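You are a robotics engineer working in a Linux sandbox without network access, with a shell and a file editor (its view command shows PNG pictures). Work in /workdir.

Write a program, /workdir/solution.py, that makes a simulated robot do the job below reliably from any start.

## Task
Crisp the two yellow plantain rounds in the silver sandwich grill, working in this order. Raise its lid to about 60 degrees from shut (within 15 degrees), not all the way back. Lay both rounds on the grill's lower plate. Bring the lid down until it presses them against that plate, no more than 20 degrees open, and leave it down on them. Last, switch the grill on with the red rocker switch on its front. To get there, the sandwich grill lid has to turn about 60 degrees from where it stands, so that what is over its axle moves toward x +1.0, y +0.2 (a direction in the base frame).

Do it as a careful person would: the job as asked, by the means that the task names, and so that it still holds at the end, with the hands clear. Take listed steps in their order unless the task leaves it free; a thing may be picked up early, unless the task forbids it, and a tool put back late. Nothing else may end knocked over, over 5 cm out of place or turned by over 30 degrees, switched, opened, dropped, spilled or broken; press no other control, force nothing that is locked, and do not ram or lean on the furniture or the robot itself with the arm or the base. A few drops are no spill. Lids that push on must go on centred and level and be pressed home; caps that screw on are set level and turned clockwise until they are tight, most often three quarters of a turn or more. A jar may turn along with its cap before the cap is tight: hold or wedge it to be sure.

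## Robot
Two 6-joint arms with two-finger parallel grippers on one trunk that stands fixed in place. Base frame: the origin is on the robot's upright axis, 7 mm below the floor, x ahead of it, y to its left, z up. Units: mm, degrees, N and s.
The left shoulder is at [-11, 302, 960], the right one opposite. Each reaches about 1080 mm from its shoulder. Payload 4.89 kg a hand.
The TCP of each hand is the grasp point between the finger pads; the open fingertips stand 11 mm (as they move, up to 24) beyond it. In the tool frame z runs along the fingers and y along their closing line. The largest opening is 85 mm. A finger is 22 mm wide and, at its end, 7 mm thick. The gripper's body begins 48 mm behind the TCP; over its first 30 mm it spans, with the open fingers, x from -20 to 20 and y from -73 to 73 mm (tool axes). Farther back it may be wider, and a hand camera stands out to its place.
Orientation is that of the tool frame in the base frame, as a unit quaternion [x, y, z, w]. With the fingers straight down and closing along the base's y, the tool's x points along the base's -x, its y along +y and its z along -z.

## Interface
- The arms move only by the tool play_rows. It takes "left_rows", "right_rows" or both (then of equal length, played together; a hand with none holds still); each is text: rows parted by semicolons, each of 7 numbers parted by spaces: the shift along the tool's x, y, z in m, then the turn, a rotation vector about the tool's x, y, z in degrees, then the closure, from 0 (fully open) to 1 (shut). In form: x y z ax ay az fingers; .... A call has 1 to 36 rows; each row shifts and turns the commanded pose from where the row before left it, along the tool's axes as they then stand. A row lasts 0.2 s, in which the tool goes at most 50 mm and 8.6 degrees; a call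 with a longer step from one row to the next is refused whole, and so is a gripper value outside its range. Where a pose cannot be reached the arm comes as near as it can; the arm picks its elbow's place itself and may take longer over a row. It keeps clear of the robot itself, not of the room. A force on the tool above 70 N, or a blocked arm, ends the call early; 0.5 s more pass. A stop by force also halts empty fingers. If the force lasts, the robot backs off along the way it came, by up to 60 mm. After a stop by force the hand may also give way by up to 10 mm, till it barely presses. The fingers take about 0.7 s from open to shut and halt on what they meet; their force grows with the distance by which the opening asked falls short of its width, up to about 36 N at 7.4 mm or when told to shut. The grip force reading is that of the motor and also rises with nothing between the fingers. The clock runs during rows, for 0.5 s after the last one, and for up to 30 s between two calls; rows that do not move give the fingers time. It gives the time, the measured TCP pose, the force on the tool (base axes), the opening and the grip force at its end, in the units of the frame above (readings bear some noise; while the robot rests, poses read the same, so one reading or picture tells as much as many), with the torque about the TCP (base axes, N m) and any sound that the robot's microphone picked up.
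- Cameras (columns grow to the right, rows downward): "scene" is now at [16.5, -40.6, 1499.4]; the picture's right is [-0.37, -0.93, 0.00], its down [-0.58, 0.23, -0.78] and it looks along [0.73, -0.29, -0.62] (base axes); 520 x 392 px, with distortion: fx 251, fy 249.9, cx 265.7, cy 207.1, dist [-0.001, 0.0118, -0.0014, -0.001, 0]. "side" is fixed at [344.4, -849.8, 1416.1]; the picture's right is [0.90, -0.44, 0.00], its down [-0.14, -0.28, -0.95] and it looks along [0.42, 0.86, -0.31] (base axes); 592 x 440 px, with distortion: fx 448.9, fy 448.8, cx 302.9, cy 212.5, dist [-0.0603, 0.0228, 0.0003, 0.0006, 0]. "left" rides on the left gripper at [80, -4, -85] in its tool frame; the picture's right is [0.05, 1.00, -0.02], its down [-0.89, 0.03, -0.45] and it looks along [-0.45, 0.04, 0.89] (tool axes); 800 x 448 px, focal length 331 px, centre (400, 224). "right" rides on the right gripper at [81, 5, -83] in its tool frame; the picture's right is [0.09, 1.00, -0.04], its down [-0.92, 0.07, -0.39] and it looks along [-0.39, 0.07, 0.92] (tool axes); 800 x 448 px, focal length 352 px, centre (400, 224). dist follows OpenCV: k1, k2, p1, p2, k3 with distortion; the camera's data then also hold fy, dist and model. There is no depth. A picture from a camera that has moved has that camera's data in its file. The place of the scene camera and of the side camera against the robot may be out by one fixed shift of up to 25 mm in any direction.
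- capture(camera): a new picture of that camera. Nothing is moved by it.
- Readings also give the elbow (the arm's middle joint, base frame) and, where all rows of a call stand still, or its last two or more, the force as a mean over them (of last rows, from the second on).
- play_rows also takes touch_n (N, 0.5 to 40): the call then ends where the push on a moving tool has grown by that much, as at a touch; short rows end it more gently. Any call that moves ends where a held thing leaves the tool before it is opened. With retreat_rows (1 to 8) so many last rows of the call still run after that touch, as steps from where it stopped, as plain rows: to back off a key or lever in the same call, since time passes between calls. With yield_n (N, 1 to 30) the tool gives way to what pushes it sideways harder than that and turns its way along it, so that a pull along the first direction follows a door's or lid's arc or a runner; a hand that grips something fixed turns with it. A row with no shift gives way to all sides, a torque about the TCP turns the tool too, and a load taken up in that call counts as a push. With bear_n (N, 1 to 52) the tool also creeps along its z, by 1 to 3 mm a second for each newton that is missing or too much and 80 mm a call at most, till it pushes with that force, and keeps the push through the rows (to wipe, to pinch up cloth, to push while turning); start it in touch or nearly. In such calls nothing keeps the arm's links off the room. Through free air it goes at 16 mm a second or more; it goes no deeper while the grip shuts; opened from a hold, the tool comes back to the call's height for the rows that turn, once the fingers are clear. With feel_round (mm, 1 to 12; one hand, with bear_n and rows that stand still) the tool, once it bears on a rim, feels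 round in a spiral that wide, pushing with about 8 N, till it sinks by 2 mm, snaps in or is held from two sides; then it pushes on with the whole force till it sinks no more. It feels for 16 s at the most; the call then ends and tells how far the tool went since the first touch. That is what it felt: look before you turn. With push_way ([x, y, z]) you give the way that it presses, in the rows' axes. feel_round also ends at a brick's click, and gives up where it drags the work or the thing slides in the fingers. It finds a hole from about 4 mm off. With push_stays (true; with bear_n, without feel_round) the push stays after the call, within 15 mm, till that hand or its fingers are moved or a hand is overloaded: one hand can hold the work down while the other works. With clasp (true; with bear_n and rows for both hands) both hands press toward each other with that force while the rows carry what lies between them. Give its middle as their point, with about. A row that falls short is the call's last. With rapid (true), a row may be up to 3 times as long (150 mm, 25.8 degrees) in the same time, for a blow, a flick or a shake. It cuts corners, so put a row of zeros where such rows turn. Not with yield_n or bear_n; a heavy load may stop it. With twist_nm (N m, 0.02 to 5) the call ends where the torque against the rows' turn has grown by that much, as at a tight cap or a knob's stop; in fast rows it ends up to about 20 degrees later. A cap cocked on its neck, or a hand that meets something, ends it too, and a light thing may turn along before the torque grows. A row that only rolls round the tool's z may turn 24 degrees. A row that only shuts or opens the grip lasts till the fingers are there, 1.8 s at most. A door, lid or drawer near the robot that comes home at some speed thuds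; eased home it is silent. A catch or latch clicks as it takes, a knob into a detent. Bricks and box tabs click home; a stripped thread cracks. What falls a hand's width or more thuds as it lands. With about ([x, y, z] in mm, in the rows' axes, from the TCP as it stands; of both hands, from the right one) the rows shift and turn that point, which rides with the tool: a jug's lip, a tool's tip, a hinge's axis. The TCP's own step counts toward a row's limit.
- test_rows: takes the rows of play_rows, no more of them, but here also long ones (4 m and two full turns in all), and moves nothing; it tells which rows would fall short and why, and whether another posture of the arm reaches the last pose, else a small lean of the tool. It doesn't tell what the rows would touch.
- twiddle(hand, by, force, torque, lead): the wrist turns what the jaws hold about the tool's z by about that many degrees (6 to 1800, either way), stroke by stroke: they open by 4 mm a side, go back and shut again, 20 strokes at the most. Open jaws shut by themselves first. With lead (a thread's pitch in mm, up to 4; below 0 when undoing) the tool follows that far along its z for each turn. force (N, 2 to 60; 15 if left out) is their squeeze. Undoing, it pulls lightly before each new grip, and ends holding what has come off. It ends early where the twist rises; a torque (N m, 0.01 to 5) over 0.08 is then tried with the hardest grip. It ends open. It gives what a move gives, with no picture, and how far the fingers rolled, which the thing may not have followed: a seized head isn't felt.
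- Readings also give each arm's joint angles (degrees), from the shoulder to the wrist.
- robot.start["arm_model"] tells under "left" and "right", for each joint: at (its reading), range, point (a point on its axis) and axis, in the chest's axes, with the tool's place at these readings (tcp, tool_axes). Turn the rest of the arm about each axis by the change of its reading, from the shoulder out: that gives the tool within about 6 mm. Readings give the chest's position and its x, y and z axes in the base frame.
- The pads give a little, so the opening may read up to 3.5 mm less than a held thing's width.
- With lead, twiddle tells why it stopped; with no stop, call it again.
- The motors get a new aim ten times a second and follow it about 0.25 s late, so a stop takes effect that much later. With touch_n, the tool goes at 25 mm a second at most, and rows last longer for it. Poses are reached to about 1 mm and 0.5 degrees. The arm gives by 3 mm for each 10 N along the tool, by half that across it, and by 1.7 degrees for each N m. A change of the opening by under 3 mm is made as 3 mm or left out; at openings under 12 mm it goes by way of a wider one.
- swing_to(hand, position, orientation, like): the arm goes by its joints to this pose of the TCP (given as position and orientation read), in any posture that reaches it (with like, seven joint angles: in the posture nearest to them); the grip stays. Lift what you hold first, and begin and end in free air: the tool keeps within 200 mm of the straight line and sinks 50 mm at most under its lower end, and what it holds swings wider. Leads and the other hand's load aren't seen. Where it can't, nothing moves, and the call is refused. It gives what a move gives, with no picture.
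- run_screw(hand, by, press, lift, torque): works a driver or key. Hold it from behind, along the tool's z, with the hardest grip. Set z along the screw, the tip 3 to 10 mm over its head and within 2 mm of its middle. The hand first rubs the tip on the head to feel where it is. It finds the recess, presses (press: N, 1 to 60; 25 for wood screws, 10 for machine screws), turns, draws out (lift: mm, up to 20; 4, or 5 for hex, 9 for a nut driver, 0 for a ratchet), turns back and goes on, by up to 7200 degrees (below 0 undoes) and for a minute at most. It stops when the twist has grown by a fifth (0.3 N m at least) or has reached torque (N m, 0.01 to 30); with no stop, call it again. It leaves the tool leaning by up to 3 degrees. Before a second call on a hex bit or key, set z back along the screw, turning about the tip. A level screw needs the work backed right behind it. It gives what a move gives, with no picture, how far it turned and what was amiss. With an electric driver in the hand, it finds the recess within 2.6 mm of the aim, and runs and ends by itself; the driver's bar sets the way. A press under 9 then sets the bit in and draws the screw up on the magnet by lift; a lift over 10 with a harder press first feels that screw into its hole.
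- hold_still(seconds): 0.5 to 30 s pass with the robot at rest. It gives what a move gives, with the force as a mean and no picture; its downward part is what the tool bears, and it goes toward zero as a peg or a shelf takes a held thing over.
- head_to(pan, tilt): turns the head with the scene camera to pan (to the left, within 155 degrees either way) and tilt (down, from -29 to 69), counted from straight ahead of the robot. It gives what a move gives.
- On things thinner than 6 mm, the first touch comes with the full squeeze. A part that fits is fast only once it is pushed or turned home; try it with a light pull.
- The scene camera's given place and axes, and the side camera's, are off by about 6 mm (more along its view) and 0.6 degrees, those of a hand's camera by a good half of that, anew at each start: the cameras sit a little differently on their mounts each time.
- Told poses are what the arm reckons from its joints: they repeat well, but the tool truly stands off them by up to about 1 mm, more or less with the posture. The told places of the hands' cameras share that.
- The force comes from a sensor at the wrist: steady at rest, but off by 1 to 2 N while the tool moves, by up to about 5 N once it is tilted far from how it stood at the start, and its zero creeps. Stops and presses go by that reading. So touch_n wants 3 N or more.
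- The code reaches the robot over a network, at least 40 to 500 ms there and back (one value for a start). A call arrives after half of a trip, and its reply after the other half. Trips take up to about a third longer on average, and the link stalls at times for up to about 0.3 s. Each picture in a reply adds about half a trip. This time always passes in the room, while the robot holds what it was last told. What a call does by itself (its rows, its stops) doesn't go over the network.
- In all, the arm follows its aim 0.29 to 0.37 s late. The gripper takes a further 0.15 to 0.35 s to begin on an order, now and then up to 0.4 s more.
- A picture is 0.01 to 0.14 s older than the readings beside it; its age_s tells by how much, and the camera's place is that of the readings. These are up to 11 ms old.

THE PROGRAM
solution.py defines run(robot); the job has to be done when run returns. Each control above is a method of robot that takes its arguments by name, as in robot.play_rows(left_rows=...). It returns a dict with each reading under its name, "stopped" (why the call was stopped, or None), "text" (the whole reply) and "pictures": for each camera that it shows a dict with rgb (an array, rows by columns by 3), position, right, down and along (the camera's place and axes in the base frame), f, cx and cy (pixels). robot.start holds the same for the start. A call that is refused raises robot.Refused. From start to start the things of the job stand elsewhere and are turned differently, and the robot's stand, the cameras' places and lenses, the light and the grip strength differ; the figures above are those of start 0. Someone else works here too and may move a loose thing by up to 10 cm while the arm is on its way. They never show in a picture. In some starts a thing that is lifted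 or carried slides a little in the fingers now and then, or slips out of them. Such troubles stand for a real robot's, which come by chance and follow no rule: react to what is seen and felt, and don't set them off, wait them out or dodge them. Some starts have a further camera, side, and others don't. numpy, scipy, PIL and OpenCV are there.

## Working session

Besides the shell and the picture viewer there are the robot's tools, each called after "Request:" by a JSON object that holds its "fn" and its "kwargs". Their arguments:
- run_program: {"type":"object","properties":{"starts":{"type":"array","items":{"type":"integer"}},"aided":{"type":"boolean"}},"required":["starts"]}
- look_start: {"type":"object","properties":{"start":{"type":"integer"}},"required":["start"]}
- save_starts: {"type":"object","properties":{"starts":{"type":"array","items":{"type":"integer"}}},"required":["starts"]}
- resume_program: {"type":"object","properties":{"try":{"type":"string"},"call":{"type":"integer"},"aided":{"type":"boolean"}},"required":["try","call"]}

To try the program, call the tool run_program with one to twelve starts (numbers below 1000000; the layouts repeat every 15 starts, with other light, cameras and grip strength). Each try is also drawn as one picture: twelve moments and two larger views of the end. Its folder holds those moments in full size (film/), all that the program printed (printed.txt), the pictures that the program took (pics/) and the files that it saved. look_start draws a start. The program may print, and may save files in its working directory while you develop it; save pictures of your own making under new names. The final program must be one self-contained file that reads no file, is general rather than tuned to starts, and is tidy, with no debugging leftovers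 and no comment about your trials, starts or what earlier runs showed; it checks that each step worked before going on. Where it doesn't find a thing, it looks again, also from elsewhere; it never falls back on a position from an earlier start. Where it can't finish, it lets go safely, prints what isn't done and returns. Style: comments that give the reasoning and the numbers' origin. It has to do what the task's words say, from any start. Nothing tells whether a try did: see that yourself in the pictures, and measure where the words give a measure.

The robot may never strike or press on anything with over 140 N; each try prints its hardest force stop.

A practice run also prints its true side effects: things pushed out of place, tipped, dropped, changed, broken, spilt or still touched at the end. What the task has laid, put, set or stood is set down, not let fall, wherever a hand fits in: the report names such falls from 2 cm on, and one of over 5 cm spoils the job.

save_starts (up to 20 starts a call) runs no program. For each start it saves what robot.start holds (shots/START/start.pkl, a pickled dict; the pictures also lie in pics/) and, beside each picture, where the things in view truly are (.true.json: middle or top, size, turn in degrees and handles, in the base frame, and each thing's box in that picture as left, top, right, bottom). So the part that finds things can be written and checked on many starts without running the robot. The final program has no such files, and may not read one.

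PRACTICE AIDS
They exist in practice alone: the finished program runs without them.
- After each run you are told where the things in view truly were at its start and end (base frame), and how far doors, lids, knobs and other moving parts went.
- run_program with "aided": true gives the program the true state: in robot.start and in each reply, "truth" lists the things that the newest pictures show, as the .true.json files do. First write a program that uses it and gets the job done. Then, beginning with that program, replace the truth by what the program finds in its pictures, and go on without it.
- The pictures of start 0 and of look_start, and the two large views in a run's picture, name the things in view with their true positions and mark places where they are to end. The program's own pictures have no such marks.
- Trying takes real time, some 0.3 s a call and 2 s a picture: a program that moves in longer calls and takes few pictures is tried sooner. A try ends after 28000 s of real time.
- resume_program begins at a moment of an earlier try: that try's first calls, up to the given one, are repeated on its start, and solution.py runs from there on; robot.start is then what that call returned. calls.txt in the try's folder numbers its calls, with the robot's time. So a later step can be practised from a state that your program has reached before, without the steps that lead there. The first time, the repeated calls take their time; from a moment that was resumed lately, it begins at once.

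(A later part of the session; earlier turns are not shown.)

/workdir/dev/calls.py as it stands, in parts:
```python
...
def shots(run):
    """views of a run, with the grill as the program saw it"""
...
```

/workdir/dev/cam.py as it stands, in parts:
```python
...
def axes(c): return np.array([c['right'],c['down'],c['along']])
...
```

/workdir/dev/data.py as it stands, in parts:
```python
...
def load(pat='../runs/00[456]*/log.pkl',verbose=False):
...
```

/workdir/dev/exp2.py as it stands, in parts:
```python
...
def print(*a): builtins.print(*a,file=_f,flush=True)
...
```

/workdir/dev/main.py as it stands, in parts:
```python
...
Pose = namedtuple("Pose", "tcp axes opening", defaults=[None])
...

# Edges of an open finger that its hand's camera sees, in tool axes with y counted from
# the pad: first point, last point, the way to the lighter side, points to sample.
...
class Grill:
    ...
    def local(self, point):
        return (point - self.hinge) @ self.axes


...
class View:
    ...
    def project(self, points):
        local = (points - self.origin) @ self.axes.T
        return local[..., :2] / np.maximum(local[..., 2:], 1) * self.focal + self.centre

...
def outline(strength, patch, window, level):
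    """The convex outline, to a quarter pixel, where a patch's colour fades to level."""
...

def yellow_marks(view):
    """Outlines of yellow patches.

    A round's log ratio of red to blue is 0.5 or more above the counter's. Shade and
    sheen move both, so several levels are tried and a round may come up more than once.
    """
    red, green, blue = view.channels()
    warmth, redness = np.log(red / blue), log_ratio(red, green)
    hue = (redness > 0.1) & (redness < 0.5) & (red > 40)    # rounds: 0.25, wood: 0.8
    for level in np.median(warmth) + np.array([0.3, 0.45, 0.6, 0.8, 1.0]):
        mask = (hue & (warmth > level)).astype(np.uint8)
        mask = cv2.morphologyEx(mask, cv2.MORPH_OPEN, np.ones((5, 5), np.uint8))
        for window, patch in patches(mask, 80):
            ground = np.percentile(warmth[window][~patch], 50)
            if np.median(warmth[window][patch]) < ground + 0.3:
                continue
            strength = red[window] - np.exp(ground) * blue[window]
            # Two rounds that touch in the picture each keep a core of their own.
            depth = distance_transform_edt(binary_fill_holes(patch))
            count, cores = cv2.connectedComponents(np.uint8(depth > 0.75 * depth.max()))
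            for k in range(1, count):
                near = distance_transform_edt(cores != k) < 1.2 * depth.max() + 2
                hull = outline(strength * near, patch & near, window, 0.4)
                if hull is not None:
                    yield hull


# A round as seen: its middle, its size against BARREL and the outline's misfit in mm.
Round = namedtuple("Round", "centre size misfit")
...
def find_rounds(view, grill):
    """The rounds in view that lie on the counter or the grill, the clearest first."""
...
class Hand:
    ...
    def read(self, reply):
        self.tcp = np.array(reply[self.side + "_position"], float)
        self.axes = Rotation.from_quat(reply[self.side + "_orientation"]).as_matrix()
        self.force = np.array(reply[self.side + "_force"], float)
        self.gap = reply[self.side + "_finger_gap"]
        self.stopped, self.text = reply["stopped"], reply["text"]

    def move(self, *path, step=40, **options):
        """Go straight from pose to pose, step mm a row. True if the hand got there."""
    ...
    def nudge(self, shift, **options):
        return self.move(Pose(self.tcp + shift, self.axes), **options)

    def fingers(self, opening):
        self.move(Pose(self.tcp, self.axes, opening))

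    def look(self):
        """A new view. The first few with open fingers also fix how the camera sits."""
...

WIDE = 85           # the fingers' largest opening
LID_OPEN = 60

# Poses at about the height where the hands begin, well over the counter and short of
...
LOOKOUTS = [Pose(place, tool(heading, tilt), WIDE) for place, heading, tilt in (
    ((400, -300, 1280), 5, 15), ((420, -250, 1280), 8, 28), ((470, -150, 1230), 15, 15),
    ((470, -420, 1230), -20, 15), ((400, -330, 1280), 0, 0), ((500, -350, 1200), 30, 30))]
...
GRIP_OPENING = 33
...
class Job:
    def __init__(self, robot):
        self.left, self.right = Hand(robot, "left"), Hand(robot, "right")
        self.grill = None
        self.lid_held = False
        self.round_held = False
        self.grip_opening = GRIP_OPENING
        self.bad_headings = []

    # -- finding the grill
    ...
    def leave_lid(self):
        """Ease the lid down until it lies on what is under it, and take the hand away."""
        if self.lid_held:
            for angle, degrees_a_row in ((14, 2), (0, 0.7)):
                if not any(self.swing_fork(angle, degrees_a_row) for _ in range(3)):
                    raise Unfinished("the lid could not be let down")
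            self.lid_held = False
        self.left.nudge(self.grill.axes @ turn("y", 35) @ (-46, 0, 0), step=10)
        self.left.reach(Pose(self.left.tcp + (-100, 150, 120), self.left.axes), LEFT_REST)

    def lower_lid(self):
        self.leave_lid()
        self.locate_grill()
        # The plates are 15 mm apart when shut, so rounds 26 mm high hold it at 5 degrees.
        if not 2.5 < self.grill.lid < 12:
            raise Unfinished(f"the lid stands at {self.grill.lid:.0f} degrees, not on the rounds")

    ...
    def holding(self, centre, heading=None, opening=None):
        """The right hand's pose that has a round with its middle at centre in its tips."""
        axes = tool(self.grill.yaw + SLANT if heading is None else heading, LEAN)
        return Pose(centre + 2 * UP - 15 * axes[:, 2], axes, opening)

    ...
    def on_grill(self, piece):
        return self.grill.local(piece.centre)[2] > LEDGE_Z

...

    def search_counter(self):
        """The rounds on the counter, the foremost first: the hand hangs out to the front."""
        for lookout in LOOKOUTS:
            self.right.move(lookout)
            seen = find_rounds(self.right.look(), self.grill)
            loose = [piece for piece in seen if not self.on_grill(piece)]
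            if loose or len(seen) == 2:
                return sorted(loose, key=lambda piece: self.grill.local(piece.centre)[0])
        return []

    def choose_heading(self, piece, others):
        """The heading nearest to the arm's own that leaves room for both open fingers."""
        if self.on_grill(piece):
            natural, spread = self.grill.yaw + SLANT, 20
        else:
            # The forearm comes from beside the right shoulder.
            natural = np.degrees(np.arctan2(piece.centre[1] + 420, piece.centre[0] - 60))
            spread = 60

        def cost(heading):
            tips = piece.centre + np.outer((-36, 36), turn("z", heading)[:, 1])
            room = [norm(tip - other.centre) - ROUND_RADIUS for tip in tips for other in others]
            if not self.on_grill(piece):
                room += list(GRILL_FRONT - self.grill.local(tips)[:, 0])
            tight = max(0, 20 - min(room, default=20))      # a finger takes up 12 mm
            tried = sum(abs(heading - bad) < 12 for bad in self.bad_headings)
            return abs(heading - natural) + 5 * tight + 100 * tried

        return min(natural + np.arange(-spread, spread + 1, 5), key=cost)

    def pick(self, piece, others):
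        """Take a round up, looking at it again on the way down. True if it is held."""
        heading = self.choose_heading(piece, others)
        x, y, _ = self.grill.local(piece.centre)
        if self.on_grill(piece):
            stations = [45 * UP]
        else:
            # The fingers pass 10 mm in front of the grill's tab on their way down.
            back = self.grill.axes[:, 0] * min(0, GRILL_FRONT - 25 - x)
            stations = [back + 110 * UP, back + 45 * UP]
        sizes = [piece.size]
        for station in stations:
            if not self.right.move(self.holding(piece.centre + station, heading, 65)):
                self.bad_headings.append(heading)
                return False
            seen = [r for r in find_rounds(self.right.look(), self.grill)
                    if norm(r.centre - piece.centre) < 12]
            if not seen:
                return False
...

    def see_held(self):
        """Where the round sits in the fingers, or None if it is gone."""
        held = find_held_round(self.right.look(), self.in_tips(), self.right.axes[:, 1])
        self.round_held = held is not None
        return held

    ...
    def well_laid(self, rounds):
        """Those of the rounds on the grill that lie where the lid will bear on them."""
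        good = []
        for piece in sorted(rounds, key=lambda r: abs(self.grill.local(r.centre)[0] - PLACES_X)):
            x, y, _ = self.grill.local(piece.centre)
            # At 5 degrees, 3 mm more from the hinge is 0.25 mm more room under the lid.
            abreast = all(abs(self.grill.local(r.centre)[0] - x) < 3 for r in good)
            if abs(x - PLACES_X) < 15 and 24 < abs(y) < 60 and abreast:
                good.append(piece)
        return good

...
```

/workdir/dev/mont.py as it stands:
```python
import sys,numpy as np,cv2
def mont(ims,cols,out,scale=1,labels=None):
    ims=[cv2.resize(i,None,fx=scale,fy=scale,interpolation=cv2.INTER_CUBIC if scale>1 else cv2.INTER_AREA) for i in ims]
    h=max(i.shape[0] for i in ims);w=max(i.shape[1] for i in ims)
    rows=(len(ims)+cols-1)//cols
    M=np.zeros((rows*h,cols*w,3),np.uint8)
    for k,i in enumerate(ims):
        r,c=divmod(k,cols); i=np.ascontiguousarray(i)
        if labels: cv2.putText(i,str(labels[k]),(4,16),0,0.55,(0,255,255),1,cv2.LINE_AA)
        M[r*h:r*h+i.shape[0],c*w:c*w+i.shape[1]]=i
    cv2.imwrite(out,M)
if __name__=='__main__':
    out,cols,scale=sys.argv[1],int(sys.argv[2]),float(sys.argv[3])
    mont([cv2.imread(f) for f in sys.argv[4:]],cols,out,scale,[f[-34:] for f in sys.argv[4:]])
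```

View /workdir/pics/m.png

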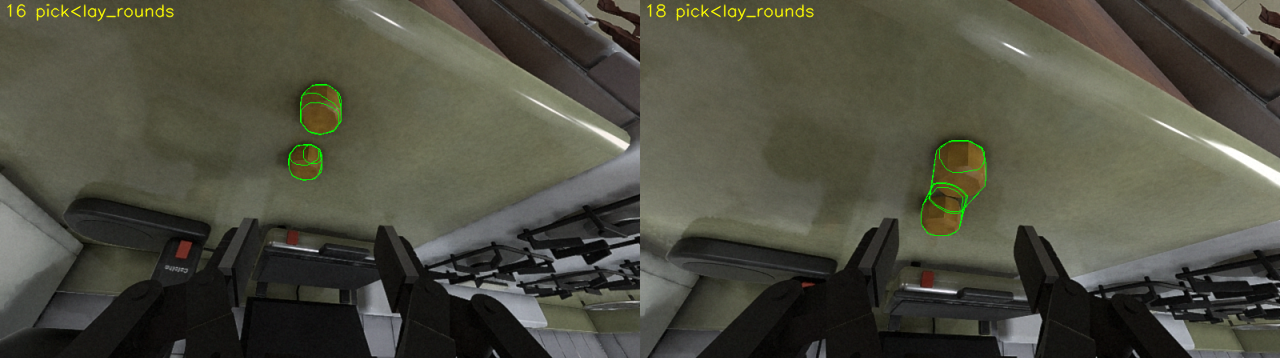

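```bash
cd /workdir/dev && cp main.py main_v1.py && python3 - <<'E'
s=open('main.py').read()
old=s[s.index("            # Two rounds that touch in the picture each keep"):s.index("# A round as seen:")]
new='''            for part in parts(patch):
                hull = outline(strength * part, patch & part, window, 0.4)
                if hull is not None:
                    yield hull


'''
s=s.replace(old,new)
s=s.replace('''def yellow_marks(view):''','''def parts(patch):
    """Masks for the surroundings of a patch's widest disc and, if a second disc fits
    beside it as where two rounds touch in the picture, for each disc's share."""
    depth = distance_transform_edt(binary_fill_holes(patch))
    rows, columns = np.indices(patch.shape)

    def widest(free):
        row, column = np.unravel_index((depth * free).argmax(), depth.shape)
        return np.hypot(rows - row, columns - column), depth[row, column] * free[row, column]

    to_first, first = widest(patch | True)
    to_second, second = widest(to_first > 1.3 * first)
    yield to_first < 1.6 * first + 2
    if second > 0.55 * first:
        firsts = to_first - first < to_second - second
        yield firsts & (to_first < 1.6 * first + 2)
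        yield ~firsts & (to_second < 1.6 * second + 2)


def yellow_marks(view):''')
open('main.py','w').write(s)
E
cat > t7.py <<'E'
import sys,glob,numpy as np,importlib
import calls
M=importlib.import_module(sys.argv[1])
import pickle,os
errs={};miss={}
for run in sorted(glob.glob('../runs/00[7-9]*')+glob.glob('../runs/0[1-9]*')):
    if not os.path.exists(run+'/calls.pkl'): continue
    S=calls.shots(run)
    for i,d in S.items():
        if not d['who'].startswith(('pick','search','look_at_plate')) or not d['rounds']: continue
        if 'start9' in run and '008' in run and i>60: continue
        R=M.find_rounds(d['view'],d['grill'])
        T=[np.array(t.get('middle') or t.get('top')) for t in d['rounds']]
        who=d['who'].split('<')[0]
        if who=='pick': who+='_low' if d['tcp'][2]-d['grill'].hinge[2]<25 else '_high'
        if who.startswith('pick'): T=[min(T,key=lambda t:np.linalg.norm(t-d['tcp']))]
        if who=='look_at_plate': T=[t for t in T if d['grill'].local(t)[2]>-30]
        if who=='search_counter': T=[t for t in T if d['grill'].local(t)[2]<-30]
        for t in T:
            e=min([np.linalg.norm((r.centre-t)[:2]) for r in R],default=99)
            if e>12: miss.setdefault(who,[]).append((run[8:],i))
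            else: errs.setdefault(who,[]).append(e)
for w in errs: print(w,len(errs[w]),np.round([np.mean(errs[w]),np.max(errs[w])],2),miss.get(w))
E
python3 t7.py main_v1; python3 t7.py main;  python3 calls.py ../runs/008_start9 2 0.8 18 36
```

```text
Traceback (most recent call last):
  File "/workdir/dev/t7.py", line 18, in <module>
    if who=='search_counter': T=[t for t in T if d['grill'].local(t)[2]<-30]
                                                 ~~~~~~~~~~~~~~~~^^^
  File "/workdir/dev/main.py", line 97, in local
    return (point - self.hinge) @ self.axes
            ~~~~~~^~~~~~~~~~~~
TypeError: unsupported operand type(s) for -: 'NoneType' and 'float'
Traceback (most recent call last):
  File "/workdir/dev/t7.py", line 18, in <module>
    if who=='search_counter': T=[t for t in T if d['grill'].local(t)[2]<-30]
                                                 ~~~~~~~~~~~~~~~~^^^
  File "/workdir/dev/main.py", line 97, in local
    return (point - self.hinge) @ self.axes
            ~~~~~~^~~~~~~~~~~~
TypeError: unsupported operand type(s) for -: 'NoneType' and 'float'
```

View /workdir/pics/m.png

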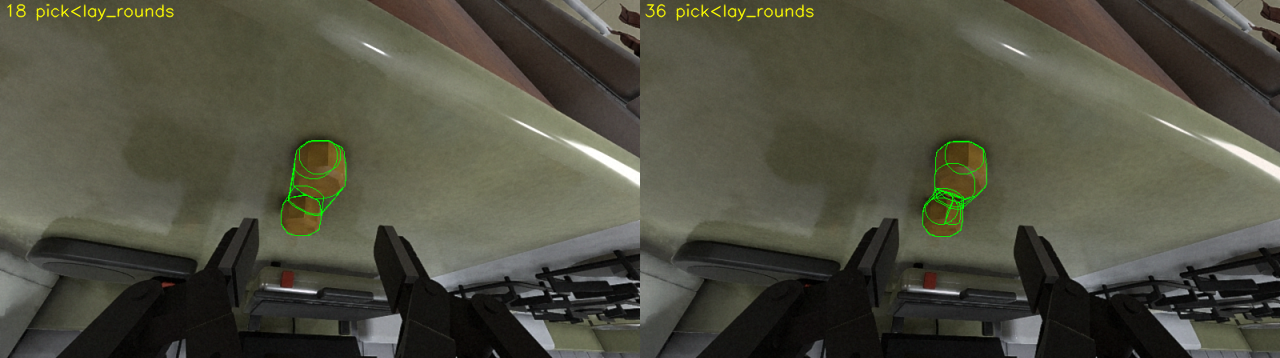

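```bash
cd /workdir/dev && python3 - <<'E'
import calls,main as M,cv2,numpy as np
from mont import mont
S=calls.shots('../runs/008_start9')
print(S[18]['rounds'])
ims=[]
for i in (18,27,36):
    d=S[i];v=d['view']
    im=cv2.resize(np.ascontiguousarray(v.rgb[160:310,340:460,::-1]),None,fx=4,fy=4,interpolation=cv2.INTER_CUBIC)
    ims.append(im)
    print(i,M.find_rounds(v,d['grill']))
mont(ims,3,'/workdir/pics/m.png',0.9,['','',''])
E
```

```text
[{'name': 'fried plantain round', 'centre': [507.0, -275.0, 920.0], 'size': [35.0, 36.0, 26.0], 'yaw': 115.0, 'tilt': 0, 'foot_top_z': [907.0, 933.0]}, {'name': 'fried plantain round', 'centre': [576.0, -265.0, 920.0], 'size': [36.0, 37.0, 26.0], 'yaw': -81.0, 'tilt': 0, 'foot_top_z': [907.0, 933.0]}]
18 [Round(centre=array([ 507.6 , -274.92,  920.84]), size=np.float64(1.00616304635178), misfit=np.float64(0.22122842395557002)), Round(centre=array([ 575.25, -264.69,  920.84]), size=np.float64(0.9946577110443712), misfit=np.float64(0.2484841263897917))]
27 [Round(centre=array([ 507.88, -274.71,  920.84]), size=np.float64(1.0069847614292953), misfit=np.float64(0.22388572476156662)), Round(centre=array([ 575.56, -264.54,  920.84]), size=np.float64(1.0015252564205996), misfit=np.float64(0.4335472870258754))]
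36 [Round(centre=array([ 507.66, -274.82,  920.84]), size=np.float64(1.0041185920969935), misfit=np.float64(0.26335509141523394)), Round(centre=array([ 576.49, -264.44,  920.84]), size=np.float64(0.9890237777753474), misfit=np.float64(0.27264380955672063))]
```

View /workdir/pics/m.png

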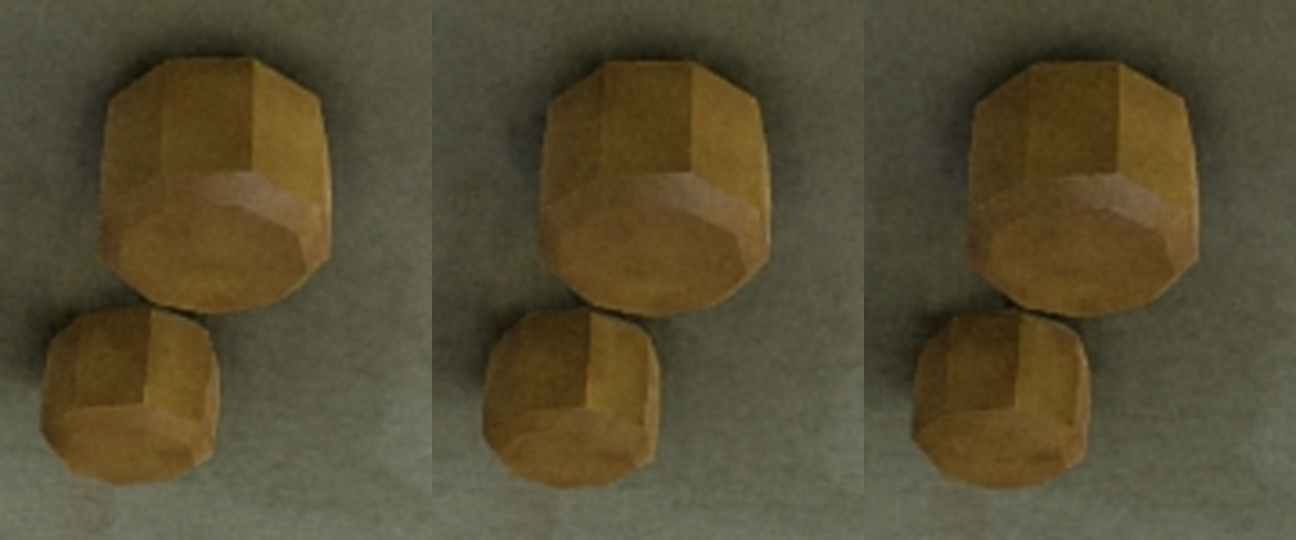

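```bash
cd /workdir/dev && sed -i "s/t.get('middle') or t.get('top')/t['centre']/" t7.py && python3 t7.py main_v1; python3 t7.py main
cat > t8.py <<'E'
import sys,importlib,numpy as np,cv2,calls
M=importlib.import_module(sys.argv[1])
S=calls.shots('../runs/008_start9');rng=np.random.default_rng(0)
for idx in (14,16,18):
    d=S[idx];v=d['view'];g=d['grill'];c=np.array([507.,-275,g.hinge[2]-62])
    res={}
    for dist in (36,42,50,60,70):
        o=[]
        for a in range(0,360,15):
            c2=c+dist*np.array([np.cos(np.radians(a)),np.sin(np.radians(a)),0])
            im=np.zeros((448*2,1600,3),np.float32)+(85,88,72)
            for cc in (c,c2):
                h=cv2.convexHull(np.float32(v.project(cc+M.BARREL)*2+.5))
                cv2.fillConvexPoly(im,np.round(h*16).astype(np.int32),(110,80,25),8,4)
            v.rgb=np.clip(cv2.resize(im,(800,448),interpolation=cv2.INTER_AREA)+rng.normal(0,2,(448,800,3)),0,255).astype(np.uint8)
            R=M.find_rounds(v,g)
            o.append(min([np.linalg.norm(r.centre-c) for r in R],default=99))
        print(idx,dist,' '.join('%2.0f'%e if e<12 else ' X' for e in o))
E
python3 t8.py main
```

```text
search_counter 40 [1.22 3.51] None
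pick_high 24 [0.68 1.77] None
pick_low 19 [0.85 1.9 ] [('008_start9', 18), ('008_start9', 27), ('008_start9', 36), ('008_start9', 45), ('008_start9', 54)]
look_at_plate 28 [1.63 3.48] None
search_counter 38 [1.13 2.4 ] [('007_start7', 14), ('007_start7', 31)]
pick_high 24 [0.68 1.77] None
pick_low 24 [0.83 1.9 ] None
look_at_plate 28 [1.64 3.48] None
14 36  0  0  0  0  0  0  0  0  0  0  0  0  0  0  0  0  0  0  0  0  0  0  0  0
14 42  0  0  0  0  0  0  0  0  0  0  0  0  0  0  0  0  0  0  0  0  0  0  0  0
14 50  0  0  0  0  0  0  0  0  0  0  0  0  0  0  0  0  0  0  0  0  0  0  0  0
14 60  0  0  0  0  0  0  0  0  0  0  0  0  0  0  0  0  0  0  0  0  0  0  0  0
14 70  0  0  0  0  0  0  0  0  0  0  0  0  0  0  0  0  0  0  0  0  0  0  0  0
16 36  0  0  0  0  0  0  0  0  0  0  0  0  0  0  0  0  0  0  0  0  0  0  0  0
16 42  0  0  0  0  0  0  0  0  0  0  0  0  0  0  0  0  0  0  0  0  0  0  0  0
16 50  0  0  0  0  0  0  0  0  0  0  0  0  0  0  0  0  0  0  0  0  0  0  0  0
16 60  0  0  0  0  0  0  0  0  0  0  0  0  0  0  0  0  0  0  0  0  0  0  0  0
16 70  0  0  0  0  0  0  0  0  0  0  0  0  0  0  0  0  0  0  0  0  0  0  0  0
18 36  0  0  1  0  0  0  0  0  0  0  0  0  0  X  X  0  0  0  0  0  0  0  0  0
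18 42  0  0  0  0  0  0  0  0  0  0  0  0  0  1  0  0  0  0  0  0  0  0  0  0
18 50  0  0  0  0  0  0  0  0  0  0  0  0  0  0  0  0  0  0  0  0  0  0  0  0
18 60  0  0  0  0  0  0  0  0  0  0  0  0  0  0  0  0  0  0  0  0  0  0  0  0
18 70  0  0  0  0  0  0  0  0  0  0  0  0  0  0  0  0  0  0  0  0  0  0  0  0
```

```bash
cd /workdir/dev && python3 - <<'E'
import calls,main as M,main_v1 as M1,cv2,numpy as np
from mont import mont
S=calls.shots('../runs/007_start7')
ims=[]
for i in (14,31):
    d=S[i];v=d['view']
    print([t['centre'] for t in d['rounds']]);print(M.find_rounds(v,d['grill']));print(M1.find_rounds(v,d['grill']))
    for t in d['rounds']:
        x,y=v.project(np.array(t['centre'])).astype(int)
        if d['grill'].local(np.array(t['centre']))[2]>-30: continue
        im=cv2.resize(np.ascontiguousarray(v.rgb[y-35:y+35,x-35:x+35,::-1]),None,fx=6,fy=6,interpolation=cv2.INTER_CUBIC)
        for h in M.yellow_marks(v): cv2.polylines(im,[np.round((h-(x-35,y-35))*6+2.5).astype(np.int32)],True,(0,255,0),1)
        ims.append(im)
mont(ims,3,'/workdir/pics/m.png',0.9,['','',''])
E
```

```text
[[489.0, -271.0, 928.0], [595.0, -1.0, 928.0]]
[Round(centre=array([ 489.01, -271.56,  929.52]), size=np.float64(1.0176365228743782), misfit=np.float64(0.3878542671186512))]
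[Round(centre=array([ 489.01, -271.56,  929.52]), size=np.float64(1.0176365228743782), misfit=np.float64(0.3878542671186512)), Round(centre=array([593.53,  -3.18, 929.52]), size=np.float64(0.9890941952149458), misfit=np.float64(0.4558112268194318))]
[[828.0, -123.0, 988.0], [595.0, -1.0, 928.0]]
[Round(centre=array([ 826.27, -123.5 ,  989.52]), size=np.float64(1.043943443051094), misfit=np.float64(0.21909843358871353))]
[Round(centre=array([ 826.27, -123.5 ,  989.52]), size=np.float64(1.043943443051094), misfit=np.float64(0.21909843358871353)), Round(centre=array([592.81,  -3.73, 929.52]), size=np.float64(0.9900592354248307), misfit=np.float64(0.429796259354657))]
```

View /workdir/pics/m.png

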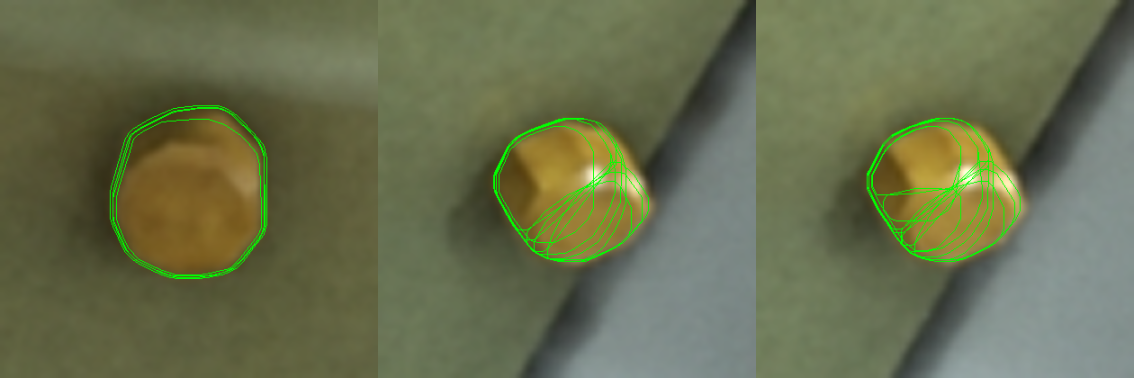

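```bash
cd /workdir/dev && python3 - <<'E'
s=open('main.py').read()
old=s[s.index("def parts(patch):"):s.index("def yellow_marks(view):")]
new='''def parts(patch):
    """Masks for what may be one round: the whole patch and, as two rounds can touch in
    the picture, the shares of the two widest discs that fit into it side by side."""
    depth = distance_transform_edt(binary_fill_holes(patch))
    rows, columns = np.indices(patch.shape)
    radii, gaps = [], []
    for _ in range(2):
        row, column = np.unravel_index(depth.argmax(), depth.shape)
        radii.append(depth.max())
        gaps.append(np.hypot(rows - row, columns - column) - radii[-1])
        depth[gaps[-1] < 0.3 * radii[-1]] = 0
    yield np.ones_like(patch)
    for radius, gap, other_gap in zip(radii, gaps, gaps[::-1]):
        if radius > 0.55 * radii[0]:
            yield (gap < other_gap) & (gap < 0.6 * radius + 2)


'''
s=s.replace(old,new)
open('main.py','w').write(s)
E
python3 t7.py main; python3 t8.py main | grep -E 'X| [2-9] '; grep -n -A3 -B3 "fingers<pick" ../runs/008_start13/full.txt ../runs/008_start0/full.txt | cut -c1-260
```

```text
search_counter 40 [1.22 3.46] None
pick_high 24 [0.68 1.77] None
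pick_low 24 [0.83 1.9 ] None
look_at_plate 28 [1.64 3.49] None
18 36  0  0  1  0  0  0  0  0  0  0  0  0  0  X  X  0  0  0  0  0  0  0  0  0
../runs/008_start13/full.txt-28-18 pick<lay_rounds capture right
../runs/008_start13/full.txt-29-      = find_rounds [R[ 612.3 -311.8  920.5] 0.989 0.214, R[ 522.5 -297.   920.5] 0.997 0.256] (0.1s)
../runs/008_start13/full.txt-30-19 pick<lay_rounds right t 31.0 [515.2, -299.2, 935.4] f [-0.3, -1.2, 1.4] ask 65.0 65.2 0.1 
../runs/008_start13/full.txt:31:20 fingers<pick right t 33.4 [515.2, -299.4, 935.9] f [-0.3, -0.6, 1.4] ask 33.0 34.4 1.9 !! stopped in row 1 (right hand): the held thing left the tool; the commanded pose is now the measured one
../runs/008_start13/full.txt-32-21 nudge<pick right t 34.6 [495.9, -305.4, 970.8] f [-0.7, -1.1, 0.6] ask 33.0 33.2 0.7 
../runs/008_start13/full.txt-33-22 see_held<pick capture right
../runs/008_start13/full.txt-34-      = find_held_round R[ 503.  -303.   953.9] 0.93 0.554 (0.1s)
--
../runs/008_start13/full.txt-51-35 pick<lay_rounds capture right
../runs/008_start13/full.txt-52-      = find_rounds [R[ 612.1 -311.9  920.5] 0.994 0.188] (0.1s)
../runs/008_start13/full.txt-53-36 pick<lay_rounds right t 57.7 [604.9, -314.2, 935.1] f [-0.1, -0.9, 1.5] ask 65.0 65.2 0.2 
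../runs/008_start13/full.txt:54:37 fingers<pick right t 59.0 [604.9, -314.3, 935.3] f [-0.3, -1.4, 1.7] ask 32.9 34.0 2.9 
../runs/008_start13/full.txt-55-38 nudge<pick right t 60.2 [585.4, -318.0, 969.4] f [0.0, -1.1, 0.7] ask 32.9 34.0 3.1 
../runs/008_start13/full.txt-56-39 see_held<pick capture right
../runs/008_start13/full.txt-57-      = find_held_round R[ 592.7 -316.3  953.6] 0.936 0.436 (0.1s)
--
../runs/008_start0/full.txt-28-18 pick<lay_rounds capture right
../runs/008_start0/full.txt-29-      = find_rounds [R[ 702.9 -336.3  930.9] 1.0 0.178] (0.1s)
../runs/008_start0/full.txt-30-19 pick<lay_rounds right t 34.2 [695.8, -337.3, 945.7] f [-0.5, 0.0, 0.2] ask 65.0 65.2 0.0 
../runs/008_start0/full.txt:31:20 fingers<pick right t 35.8 [695.7, -337.3, 945.7] f [-0.3, -0.6, 0.1] ask 33.0 34.4 3.1 
../runs/008_start0/full.txt-32-21 nudge<pick right t 37.1 [676.0, -340.8, 980.0] f [0.0, -0.1, -0.4] ask 33.0 34.4 3.1 
../runs/008_start0/full.txt-33-22 see_held<pick capture right
../runs/008_start0/full.txt-34-      = find_held_round R[ 683.4 -339.8  964.8] 0.972 0.38 (0.1s)
--
../runs/008_start0/full.txt-51-35 pick<lay_rounds capture right
../runs/008_start0/full.txt-52-      = find_rounds [R[647.5  21.9 930.9] 0.984 0.246] (0.2s)
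../runs/008_start0/full.txt-53-36 pick<lay_rounds right t 62.2 [641.5, 17.8, 946.2] f [-0.1, 0.4, 0.8] ask 65.0 65.2 0.1 
../runs/008_start0/full.txt:54:37 fingers<pick right t 65.0 [641.4, 17.9, 946.8] f [0.0, 0.7, 0.7] ask 32.7 33.6 0.2 !! stopped in row 1 (right hand): the held thing left the tool; the commanded pose is now the measured one
../runs/008_start0/full.txt-55-38 nudge<pick right t 66.3 [625.7, 6.0, 981.0] f [0.4, 1.2, -0.3] ask 32.7 34.0 4.0 
../runs/008_start0/full.txt-56-39 see_held<pick capture right
../runs/008_start0/full.txt-57-      = find_held_round R[631.4  10.9 963.1] 0.906 0.51 (0.1s)
```

```bash
cd /workdir/dev && python3 - <<'E'
import pickle,glob,numpy as np
from scipy.spatial.transform import Rotation
for run in sorted(glob.glob('../runs/00[78]*')):
    L=pickle.load(open(run+'/calls.pkl','rb'))
    for i,(m,k,r) in enumerate(L):
        if m=='capture' and k['who'].startswith('see_held<pick'):
            tcp=np.array(L[i-2][2]['right_position']);ax=Rotation.from_quat(L[i-2][2]['right_orientation']).as_matrix()
            hd=np.degrees(np.arctan2(ax[1,2],ax[0,2]))
            f=lambda rr:min([t for t in rr['truth'] if 'round' in t['name']],key=lambda t:np.linalg.norm(np.array(t['centre'])-tcp))
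            a,b=f(L[i-4][2]),f(r)
            ask=85*(1-float(L[i-2][1]['right_rows'].split()[-1]))
            print(run[8:],i,a['size'],'rel yaw %.0f -> %.0f'%((a['yaw']-hd)%180,(b['yaw']-hd)%180),'tilt',b['tilt'],'ask %.1f'%ask,[(L[j][2]['right_finger_gap'],L[j][2]['right_grip_force']) for j in (i-2,i-1,i+1)],'dt %.1f'%(L[i-2][2]['clock']-L[i-3][2]['clock']),'STOP' if L[i-2][2]['stopped'] else '')
E
```

```text
007_start10 22 [35.0, 36.0, 26.0] rel yaw 2 -> 2 tilt 0 ask 33.1 [(34.4, 3.8), (34.4, 3.2), (34.4, 3.6)] dt 1.7 
007_start10 39 [36.0, 37.0, 26.0] rel yaw 119 -> 119 tilt 0 ask 33.1 [(34.4, 3.8), (34.4, 3.2), (34.4, 3.2)] dt 1.6 
007_start7 22 [35.0, 36.0, 26.0] rel yaw 151 -> 151 tilt 0 ask 33.0 [(34.4, 3.9), (34.4, 3.2), (34.4, 3.4)] dt 1.5 
007_start7 39 [36.0, 37.0, 26.0] rel yaw 114 -> 114 tilt 0 ask 32.8 [(34.4, 3.5), (34.4, 3.4), (34.4, 3.7)] dt 1.5 
007_start8 22 [36.0, 37.0, 26.0] rel yaw 140 -> 140 tilt 0 ask 33.0 [(34.8, 3.9), (34.8, 3.9), (34.8, 4.1)] dt 1.5 
007_start8 39 [35.0, 36.0, 26.0] rel yaw 27 -> 27 tilt 0 ask 33.0 [(34.1, 3.4), (34.1, 3.2), (34.1, 3.8)] dt 1.5 
008_start0 22 [35.0, 36.0, 26.0] rel yaw 169 -> 169 tilt 0 ask 33.0 [(34.4, 3.1), (34.4, 3.1), (34.4, 3.1)] dt 1.6 
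008_start0 39 [36.0, 37.0, 26.0] rel yaw 53 -> 54 tilt 0 ask 32.7 [(33.6, 0.2), (34.0, 4.0), (34.0, 3.3)] dt 2.8 STOP
008_start1 22 [35.0, 36.0, 26.0] rel yaw 136 -> 136 tilt 0 ask 33.1 [(34.0, 3.1), (34.0, 3.1), (34.0, 2.5)] dt 1.5 
008_start1 39 [36.0, 37.0, 26.0] rel yaw 116 -> 116 tilt 0 ask 33.0 [(33.6, 6.0), (33.6, 5.9), (33.6, 5.8)] dt 1.3 
008_start11 22 [35.0, 36.0, 26.0] rel yaw 11 -> 11 tilt 0 ask 33.1 [(34.6, 3.6), (34.6, 3.7), (34.6, 3.5)] dt 1.7 
008_start11 48 [36.0, 37.0, 26.0] rel yaw 85 -> 85 tilt 0 ask 32.9 [(34.6, 3.3), (34.6, 3.0), (34.6, 3.4)] dt 1.8 
008_start12 22 [35.0, 36.0, 26.0] rel yaw 141 -> 141 tilt 0 ask 32.9 [(34.4, 3.8), (34.4, 3.6), (34.4, 2.8)] dt 1.7 
008_start12 39 [36.0, 37.0, 26.0] rel yaw 85 -> 85 tilt 0 ask 32.9 [(34.0, 3.7), (34.0, 4.4), (34.0, 4.1)] dt 1.8 
008_start13 22 [36.0, 37.0, 26.0] rel yaw 101 -> 101 tilt 0 ask 33.0 [(34.4, 1.9), (33.2, 0.7), (33.2, 0.3)] dt 2.4 STOP
008_start13 39 [35.0, 36.0, 26.0] rel yaw 77 -> 79 tilt 1 ask 32.9 [(34.0, 2.9), (34.0, 3.1), (34.0, 3.2)] dt 1.3 
008_start5 22 [36.0, 37.0, 26.0] rel yaw 162 -> 162 tilt 0 ask 32.9 [(34.8, 4.3), (34.8, 3.9), (34.8, 4.4)] dt 1.3 
008_start5 39 [35.0, 36.0, 26.0] rel yaw 101 -> 101 tilt 0 ask 33.0 [(34.0, 2.6), (34.0, 2.2), (34.0, 2.4)] dt 2.3 
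```

```bash
cd /workdir && ls runs/006_start0 dev; grep -c "left the tool" runs/00[3-6]*/*.txt | grep -v ":0"; cd dev; python3 - <<'E'
import pickle,glob,numpy as np
for run in sorted(glob.glob('../runs/00[3-6]*')):
    try: L=pickle.load(open(run+'/calls.pkl','rb'))
    except Exception as e: print(run,e); continue
    prev=85;t=0;o=[]
    for i,c in enumerate(L):
        m,k,r=c
        if m=='play_rows' and 'right_rows' in k:
            asks=[round(85*(1-float(x.split()[-1])),1) for x in k['right_rows'].split(';')]
            if 25<asks[-1]<40 and abs(asks[-1]-prev)>0.1: o.append(f"{asks} {r['right_finger_gap']} {r['right_grip_force']} dt {r['clock']-t:.1f} {'STOP' if r['stopped'] else ''}")
            prev=asks[-1]
        t=r.get('clock',t)
    print(run[8:],o)
E
```

```text
dev:
aided.py
brief.py
cal.py
calls.py
cam.py
col.py
data.py
exp2.py
g1.py
g2.py
k2.py
kin.py
l1.py
lib0.py
main.py
main_v1.py
mont.py
o1.py
per.py
r1.py
r2.py
showlog.py
t1.py
t2.py
t3.py
t4.py
t5.py
t7.py
t8.py
tail_dev.py
v1.py
v2.py

runs/006_start0:
calls.txt
film
film.png
full.txt
log.pkl
mount.pkl
pics
printed.txt
solution.py
runs/004_start3/printed.txt:4
runs/005_start0/printed.txt:1
runs/005_start1/printed.txt:2
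runs/005_start11/printed.txt:1
runs/005_start9/printed.txt:2
runs/006_start1/full.txt:2
runs/006_start4/full.txt:2
../runs/003_start3 [Errno 2] No such file or directory: '../runs/003_start3/calls.pkl'
../runs/004_start3 [Errno 2] No such file or directory: '../runs/004_start3/calls.pkl'
../runs/005_start0 [Errno 2] No such file or directory: '../runs/005_start0/calls.pkl'
../runs/005_start1 [Errno 2] No such file or directory: '../runs/005_start1/calls.pkl'
../runs/005_start11 [Errno 2] No such file or directory: '../runs/005_start11/calls.pkl'
../runs/005_start14 [Errno 2] No such file or directory: '../runs/005_start14/calls.pkl'
../runs/005_start6 [Errno 2] No such file or directory: '../runs/005_start6/calls.pkl'
../runs/005_start9 [Errno 2] No such file or directory: '../runs/005_start9/calls.pkl'
../runs/006_start0 [Errno 2] No such file or directory: '../runs/006_start0/calls.pkl'
../runs/006_start1 [Errno 2] No such file or directory: '../runs/006_start1/calls.pkl'
../runs/006_start11 [Errno 2] No such file or directory: '../runs/006_start11/calls.pkl'
../runs/006_start14 [Errno 2] No such file or directory: '../runs/006_start14/calls.pkl'
../runs/006_start2 [Errno 2] No such file or directory: '../runs/006_start2/calls.pkl'
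../runs/006_start4 [Errno 2] No such file or directory: '../runs/006_start4/calls.pkl'
../runs/006_start5 [Errno 2] No such file or directory: '../runs/006_start5/calls.pkl'
../runs/006_start9 [Errno 2] No such file or directory: '../runs/006_start9/calls.pkl'
```

```bash
cd /workdir/dev; cat data.py | head -30; grep -h "left the tool" ../runs/004*/printed.txt ../runs/005*/printed.txt ../runs/006*/full.txt | cut -c1-230; grep -n -B3 -A12 "def pick" ../runs/006_start0/solution.py | head -70
```

```text
from per import *
import pickle,glob,os
np.set_printoptions(suppress=True,precision=2,linewidth=200)
def gt(tr):
    lid=[t for t in tr if t['name']=='sandwich grill lid'][0]
    d=np.array(lid['pivot'])-np.array(lid['handles'][0])
    return np.array(lid['pivot']),np.degrees(np.arctan2(d[1],d[0]))
def load(pat='../runs/00[456]*/log.pkl',verbose=False):
    out=[]
    for f in sorted(glob.glob(pat)):
        L=pickle.load(open(f,'rb'));S=L[0][1];P,yaw=gt(S['truth'])
        cf=f[:-7]+'mount.pkl'
        if os.path.exists(cf) and not verbose: M=pickle.load(open(cf,'rb'))
        else:
            M={}
            for h in('left','right'):
                pics=[S['pictures'][h]]+[d['pic'] for t,d in L[1:] if d['hand']==h and d['gap']>84.5][:1]
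                grey=np.mean([p['rgb'].mean(2) for p in pics],0)
                o=fit_mount(pics[0],grey,np.array(S[h+'_position']),Rotation.from_quat(S[h+'_orientation']).as_matrix(),S[h+'_finger_gap']);M[h]=o[0]
                if verbose: print(f,h,len(pics),o[0],np.round(o[1:],2))
            pickle.dump(M,open(cf,'wb'))
        for t,d in L[1:]: d['view']=Camera(d['pic'],M[d['hand']]);d['tag']=t
        out.append(dict(name=f[8:-8],P=P,yaw=yaw,shots=[d for t,d in L[1:]],start=S,M=M))
    return out
if __name__=='__main__':
    import time;t=time.time();load(verbose=True);print(time.time()-t)
12 t 113.0 err [ 0.7  0.3 13. ] [ 0.07 -0.05 -0.27] f [-6.2 -3.1 -1.3] tq [0.14, -0.27, 0.57] gap 35.1 0.0 J [30.3, 34.0, 0.0, 86.7, 182.7, 88.1, -69.3] stop stopped in row 2 (left hand): the held thing left the tool; the commande
    ["left joints allow a turn about the tool's z of: [100.0, -240.0]", 'stopped in row 2 (left hand): the held thing left the tool; the commanded pose is now the measured one']
3 t 119.5 err [-1.9 -0.2 14.4] [ 0.14 -0.23 -0.37] f [-5.6 -2.2 -2.6] tq [-0.02, -0.4, 0.45] gap 33.9 0.0 J [31.0, 35.7, 0.0, 89.8, 187.6, 88.7, -69.1] stop stopped in row 1 (left hand): the held thing left the tool; the commanded
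    ["left joints allow a turn about the tool's z of: [100.0, -240.0]", 'stopped in row 1 (left hand): the held thing left the tool; the commanded pose is now the measured one']
shut33.2 t 75.3 err [-0.3  0.2  1. ] [-0.03  0.19 -0.05] f [-0.1  1.4  0.7] tq [-0.21, 0.07, -0.06] gap 34.4 0.0 J [24.2, 26.5, 0.0, 100.0, 155.7, 83.7, -10.9] stop stopped in row 2 (right hand): the held thing left the tool; the 
shut32.3 t 70.4 err [-0.  -0.8  0.9] [-0.09  0.41  0.1 ] f [-0.1 -0.1  0.4] tq [0.01, 0.0, 0.07] gap 33.6 4.3 J [-5.9, 11.0, 0.0, 125.1, 164.6, 81.7, -15.0] stop stopped in row 2 (right hand): the held thing left the tool; the com
lift t 71.8 err [-0.2 -0.   0.4] [-0.18  0.18  0.07] f [ 0.3  0.2 -0.1] tq [-0.03, 0.04, 0.05] gap 40.0 1.6 J [-5.8, 7.7, 0.0, 123.4, 159.9, 81.7, -14.9] stop stopped in row 1 (right hand): the held thing left the tool; the comman
carry t 101.8 err [-106.9  -38.8   18. ] [-0.17  0.14 -0.02] f [-1.2 -0.1  0.6] tq [0.01, -0.16, -0.07] gap 32.7 0.1 J [-14.1, 5.7, 0.0, 112.5, 139.7, 68.9, -42.4] stop stopped in row 17 (right hand): the held thing left the tool;
shut31.8 t 42.4 err [-0.3  0.   0.7] [-0.04 -0.05  0.  ] f [0.7 1.2 0.3] tq [-0.16, 0.12, -0.03] gap 32.6 0.0 J [-5.1, -6.0, 0.0, 142.5, 164.5, 78.7, -20.3] stop stopped in row 2 (right hand): the held thing left the tool; the com
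shut28.3 t 47.2 err [-0.4  0.   0. ] [ 0.07 -0.03  0.03] f [0.4 0.8 0.2] tq [-0.12, 0.07, -0.02] gap 31.1 0.1 J [-5.2, -5.9, 0.0, 142.6, 164.7, 78.7, -20.3] stop stopped in row 2 (right hand): the held thing left the tool; the com
shut t 10.1 err [-0.1  0.   0.3] [0. 0. 0.] f [ 0.6 -0.2  0.2] tq [0.03, 0.06, 0.1] gap 34.0 2.9 J [-18.3, -5.9, 0.0, 143.5, 165.9, 78.9, -20.0] stop stopped in row 1 (right hand): the held thing left the tool; the commanded pose 
shut t 23.9 err [-0.2 -0.2  0.1] [0. 0. 0.] f [-0.5 -0.1  0.8] tq [0.0, -0.03, 0.06] gap 33.6 2.0 J [-25.0, -7.0, 0.0, 141.7, 154.9, 67.6, -45.8] stop stopped in row 1 (right hand): the held thing left the tool; the commanded pose
carry t 13.6 err [-0.2 42.3 28.8] [-0.05  0.25  0.11] f [-1.9 -1.4  1.1] tq [0.14, -0.13, 0.04] gap 26.9 0.1 J [11.0, 13.1, 0.0, 113.6, 156.0, 84.7, -9.3] stop stopped in row 7 (right hand): the held thing left the tool; the comma
carry t 46.1 err [ 0.4  1.7 28.4] [0.12 0.21 0.2 ] f [-2.7 -1.8  0.3] tq [0.2, -0.29, 0.12] gap 27.2 0.1 J [-22.2, -16.4, 0.0, 141.5, 152.5, 77.8, -21.8] stop stopped in row 3 (right hand): the held thing left the tool; the comman
```

```bash
cd /workdir/dev && cat > t9.py <<'E'
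import sys,glob,numpy as np,calls,main as M,pickle
for run in sys.argv[1:]:
    S=calls.shots(run)
    P=[d for d in S.values() if d['who'].startswith('look_at_plate')]
    d=P[-1];g=d['grill']
    R=sorted([g.local(r.centre) for r in M.find_rounds(d['view'],g)],key=lambda p:-p[1])
    T=sorted([g.local(np.array(t['centre'])) for t in d['rounds']],key=lambda p:-p[1])
    print(run[8:],len(P),'seen',np.round(np.array(R)[:,:2].ravel(),1) if R else None,'true',np.round(np.array(T)[:,:2].ravel(),1) if T else None)
E
python3 t9.py ../runs/00[78]*; cd ..; python3 - <<'E'
import json,glob
o=set()
for f in sorted(glob.glob('shots/*/pics/*.true.json')):
    J=json.load(open(f)); J=J if isinstance(J,list) else J.get('things',J)
    for t in J:
        if 'round' in t['name']: o.add((tuple(t['size']),t['tilt']))
print(o)
E
```

```text
007_start10 2 seen [-146.6   38.5 -147.7  -37.8] true [-146.    38.4 -147.3  -37.9]
007_start7 2 seen [-146.5   35.5 -146.2  -37.1] true [-144.4   34.2 -144.6  -39. ]
007_start8 2 seen [-145.5   40.  -144.3  -37.4] true [-145.8   38.3 -145.1  -38. ]
008_start0 2 seen [-125.    31.8 -123.5  -33.4] true [-125.3   29.  -123.5  -35.3]
008_start1 2 seen [-123.2   34.8 -122.6  -34.5] true [-124.4   33.3 -123.6  -35.1]
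008_start11 3 seen [-124.    30.3 -123.9  -34. ] true [-123.8   28.6 -124.2  -35.5]
008_start12 2 seen [-122.9   29.8 -121.4  -33.3] true [-124.    29.3 -122.6  -33.7]
008_start13 2 seen [-125.9   30.  -127.1  -34.2] true [-124.1   30.3 -126.1  -35.1]
008_start5 2 seen [-124.2   31.5 -123.1  -34. ] true [-125.8   30.8 -123.8  -33.7]
008_start9 10 seen None true [-381.4 -110.6 -450.9 -116.5]
{((36.0, 37.0, 26.0), 0), ((35.0, 36.0, 26.0), 0)}
```

```bash
cd /workdir/dev && python3 - <<'E'
s=open('main.py').read()
def rep(a,b):
    global s
    assert s.count(a)==1,(s.count(a),a)
    s=s.replace(a,b)
rep('''WIDE = 85           # the fingers' largest opening
LID_OPEN = 60''','''LID_OPEN = 60''')
rep('''# Edges of an open finger that''','''WIDE = 85       # the fingers' largest opening

# Edges of an open finger that''')
rep('''        self.gap = reply[self.side + "_finger_gap"]
''','''        self.gap = reply[self.side + "_finger_gap"]
        self.squeeze = reply[self.side + "_grip_force"]
''')
rep('''        self.move(Pose(self.tcp, self.axes, opening))

    def look''','''        """A soft thing can rebound and so end the call early; a second one sees it out."""
        for _ in range(2):
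            if self.move(Pose(self.tcp, self.axes, opening)):
                break

    def look''')
rep('''        self.grip_opening = GRIP_OPENING
        self.bad_headings = []
''','''        self.reaches = []       # (place, heading) of each reach for a round so far
''')
rep("((14, 2), (0, 0.7))","((14, 2), (-1.5, 0.7))")
rep("hold it at 5 degrees.","hold it at 5.5 degrees.")
rep("        # The plates are 15 mm apart when shut, so rounds 26 mm high hold it at 5.5 degrees.","        # Shut, the plates are 15 mm apart, so rounds 26 mm high hold it at 5.5 degrees.")
old=s[s.index("    def search_counter(self):"):s.index("    def choose_heading")]
rep(old,'''    def headings_tried(self, piece):
        return [heading for place, heading in self.reaches if norm(place - piece.centre) < 12]

    def search_counter(self):
        """The rounds on the counter. The least tried comes first, else the foremost, as
        the hand hangs out to the front."""
        for lookout in LOOKOUTS:
            self.right.move(lookout)
            seen = find_rounds(self.right.look(), self.grill)
            loose = [piece for piece in seen if not self.on_grill(piece)]
            if loose or len(seen) == 2:
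                return sorted(loose, key=lambda r: (len(self.headings_tried(r)), r.centre[0]))
        return []

''')
rep('''            tried = sum(abs(heading - bad) < 12 for bad in self.bad_headings)
''','''            tried = sum(abs(heading - old) < 17 for old in self.headings_tried(piece))
''')
rep('''        """The heading nearest to the arm's own that leaves room for both open fingers."""''',
'''        """The heading nearest to the arm's own that leaves room for both open fingers
        and has not failed at this place before."""''')
old=s[s.index("        sizes = [piece.size]"):s.index("    def see_held")]
rep(old,'''        sizes = [1, piece.size]
        for station in stations:
            if not self.right.move(self.holding(piece.centre + station, heading, 65)):
                return False
            seen = [r for r in find_rounds(self.right.look(), self.grill)
                    if norm(r.centre - piece.centre) < 12]
            if not seen:
                return False
            piece = seen[0]
            sizes.append(piece.size)
        around = self.holding(piece.centre, heading)
        self.right.move(around, step=4, touch_n=4)
        if norm(self.right.tcp - around.tcp) > 4:
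            return False
        self.grip(GRIP_OPENING * np.median(sizes))
        # Only as high as it takes to pass over the other round.
        self.right.nudge(-40 * self.right.axes[:, 2], step=15)
        return self.see_held() is not None

    def grip(self, opening):
        """Close on a round, and anew a little tighter if the fingers hardly press.

        They open in between, because they can't make a step of less than 3 mm.
        """
        self.right.fingers(opening)
        for tighter in (0.8, 1.6):
            if self.right.squeeze < 1.5:
                self.right.fingers(50)
                self.right.fingers(opening - tighter)
        self.round_held = True

''')
rep('''        heading = self.choose_heading(piece, others)
''','''        heading = self.choose_heading(piece, others)
        self.reaches.append((piece.centre, heading))
''')
rep('''            # At 5 degrees, 3 mm more from the hinge is 0.25 mm more room under the lid.
            abreast = all(abs(self.grill.local(r.centre)[0] - x) < 3 for r in good)''','''            # 4 mm more from the hinge is only 0.4 mm more room under the lowered lid.
            abreast = all(abs(self.grill.local(r.centre)[0] - x) < 4 for r in good)''')
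open('main.py','w').write(s)
E
python3 -c "import main" && cat main.py tail_dev.py > ../solution.py
```

```text
(no output)
```

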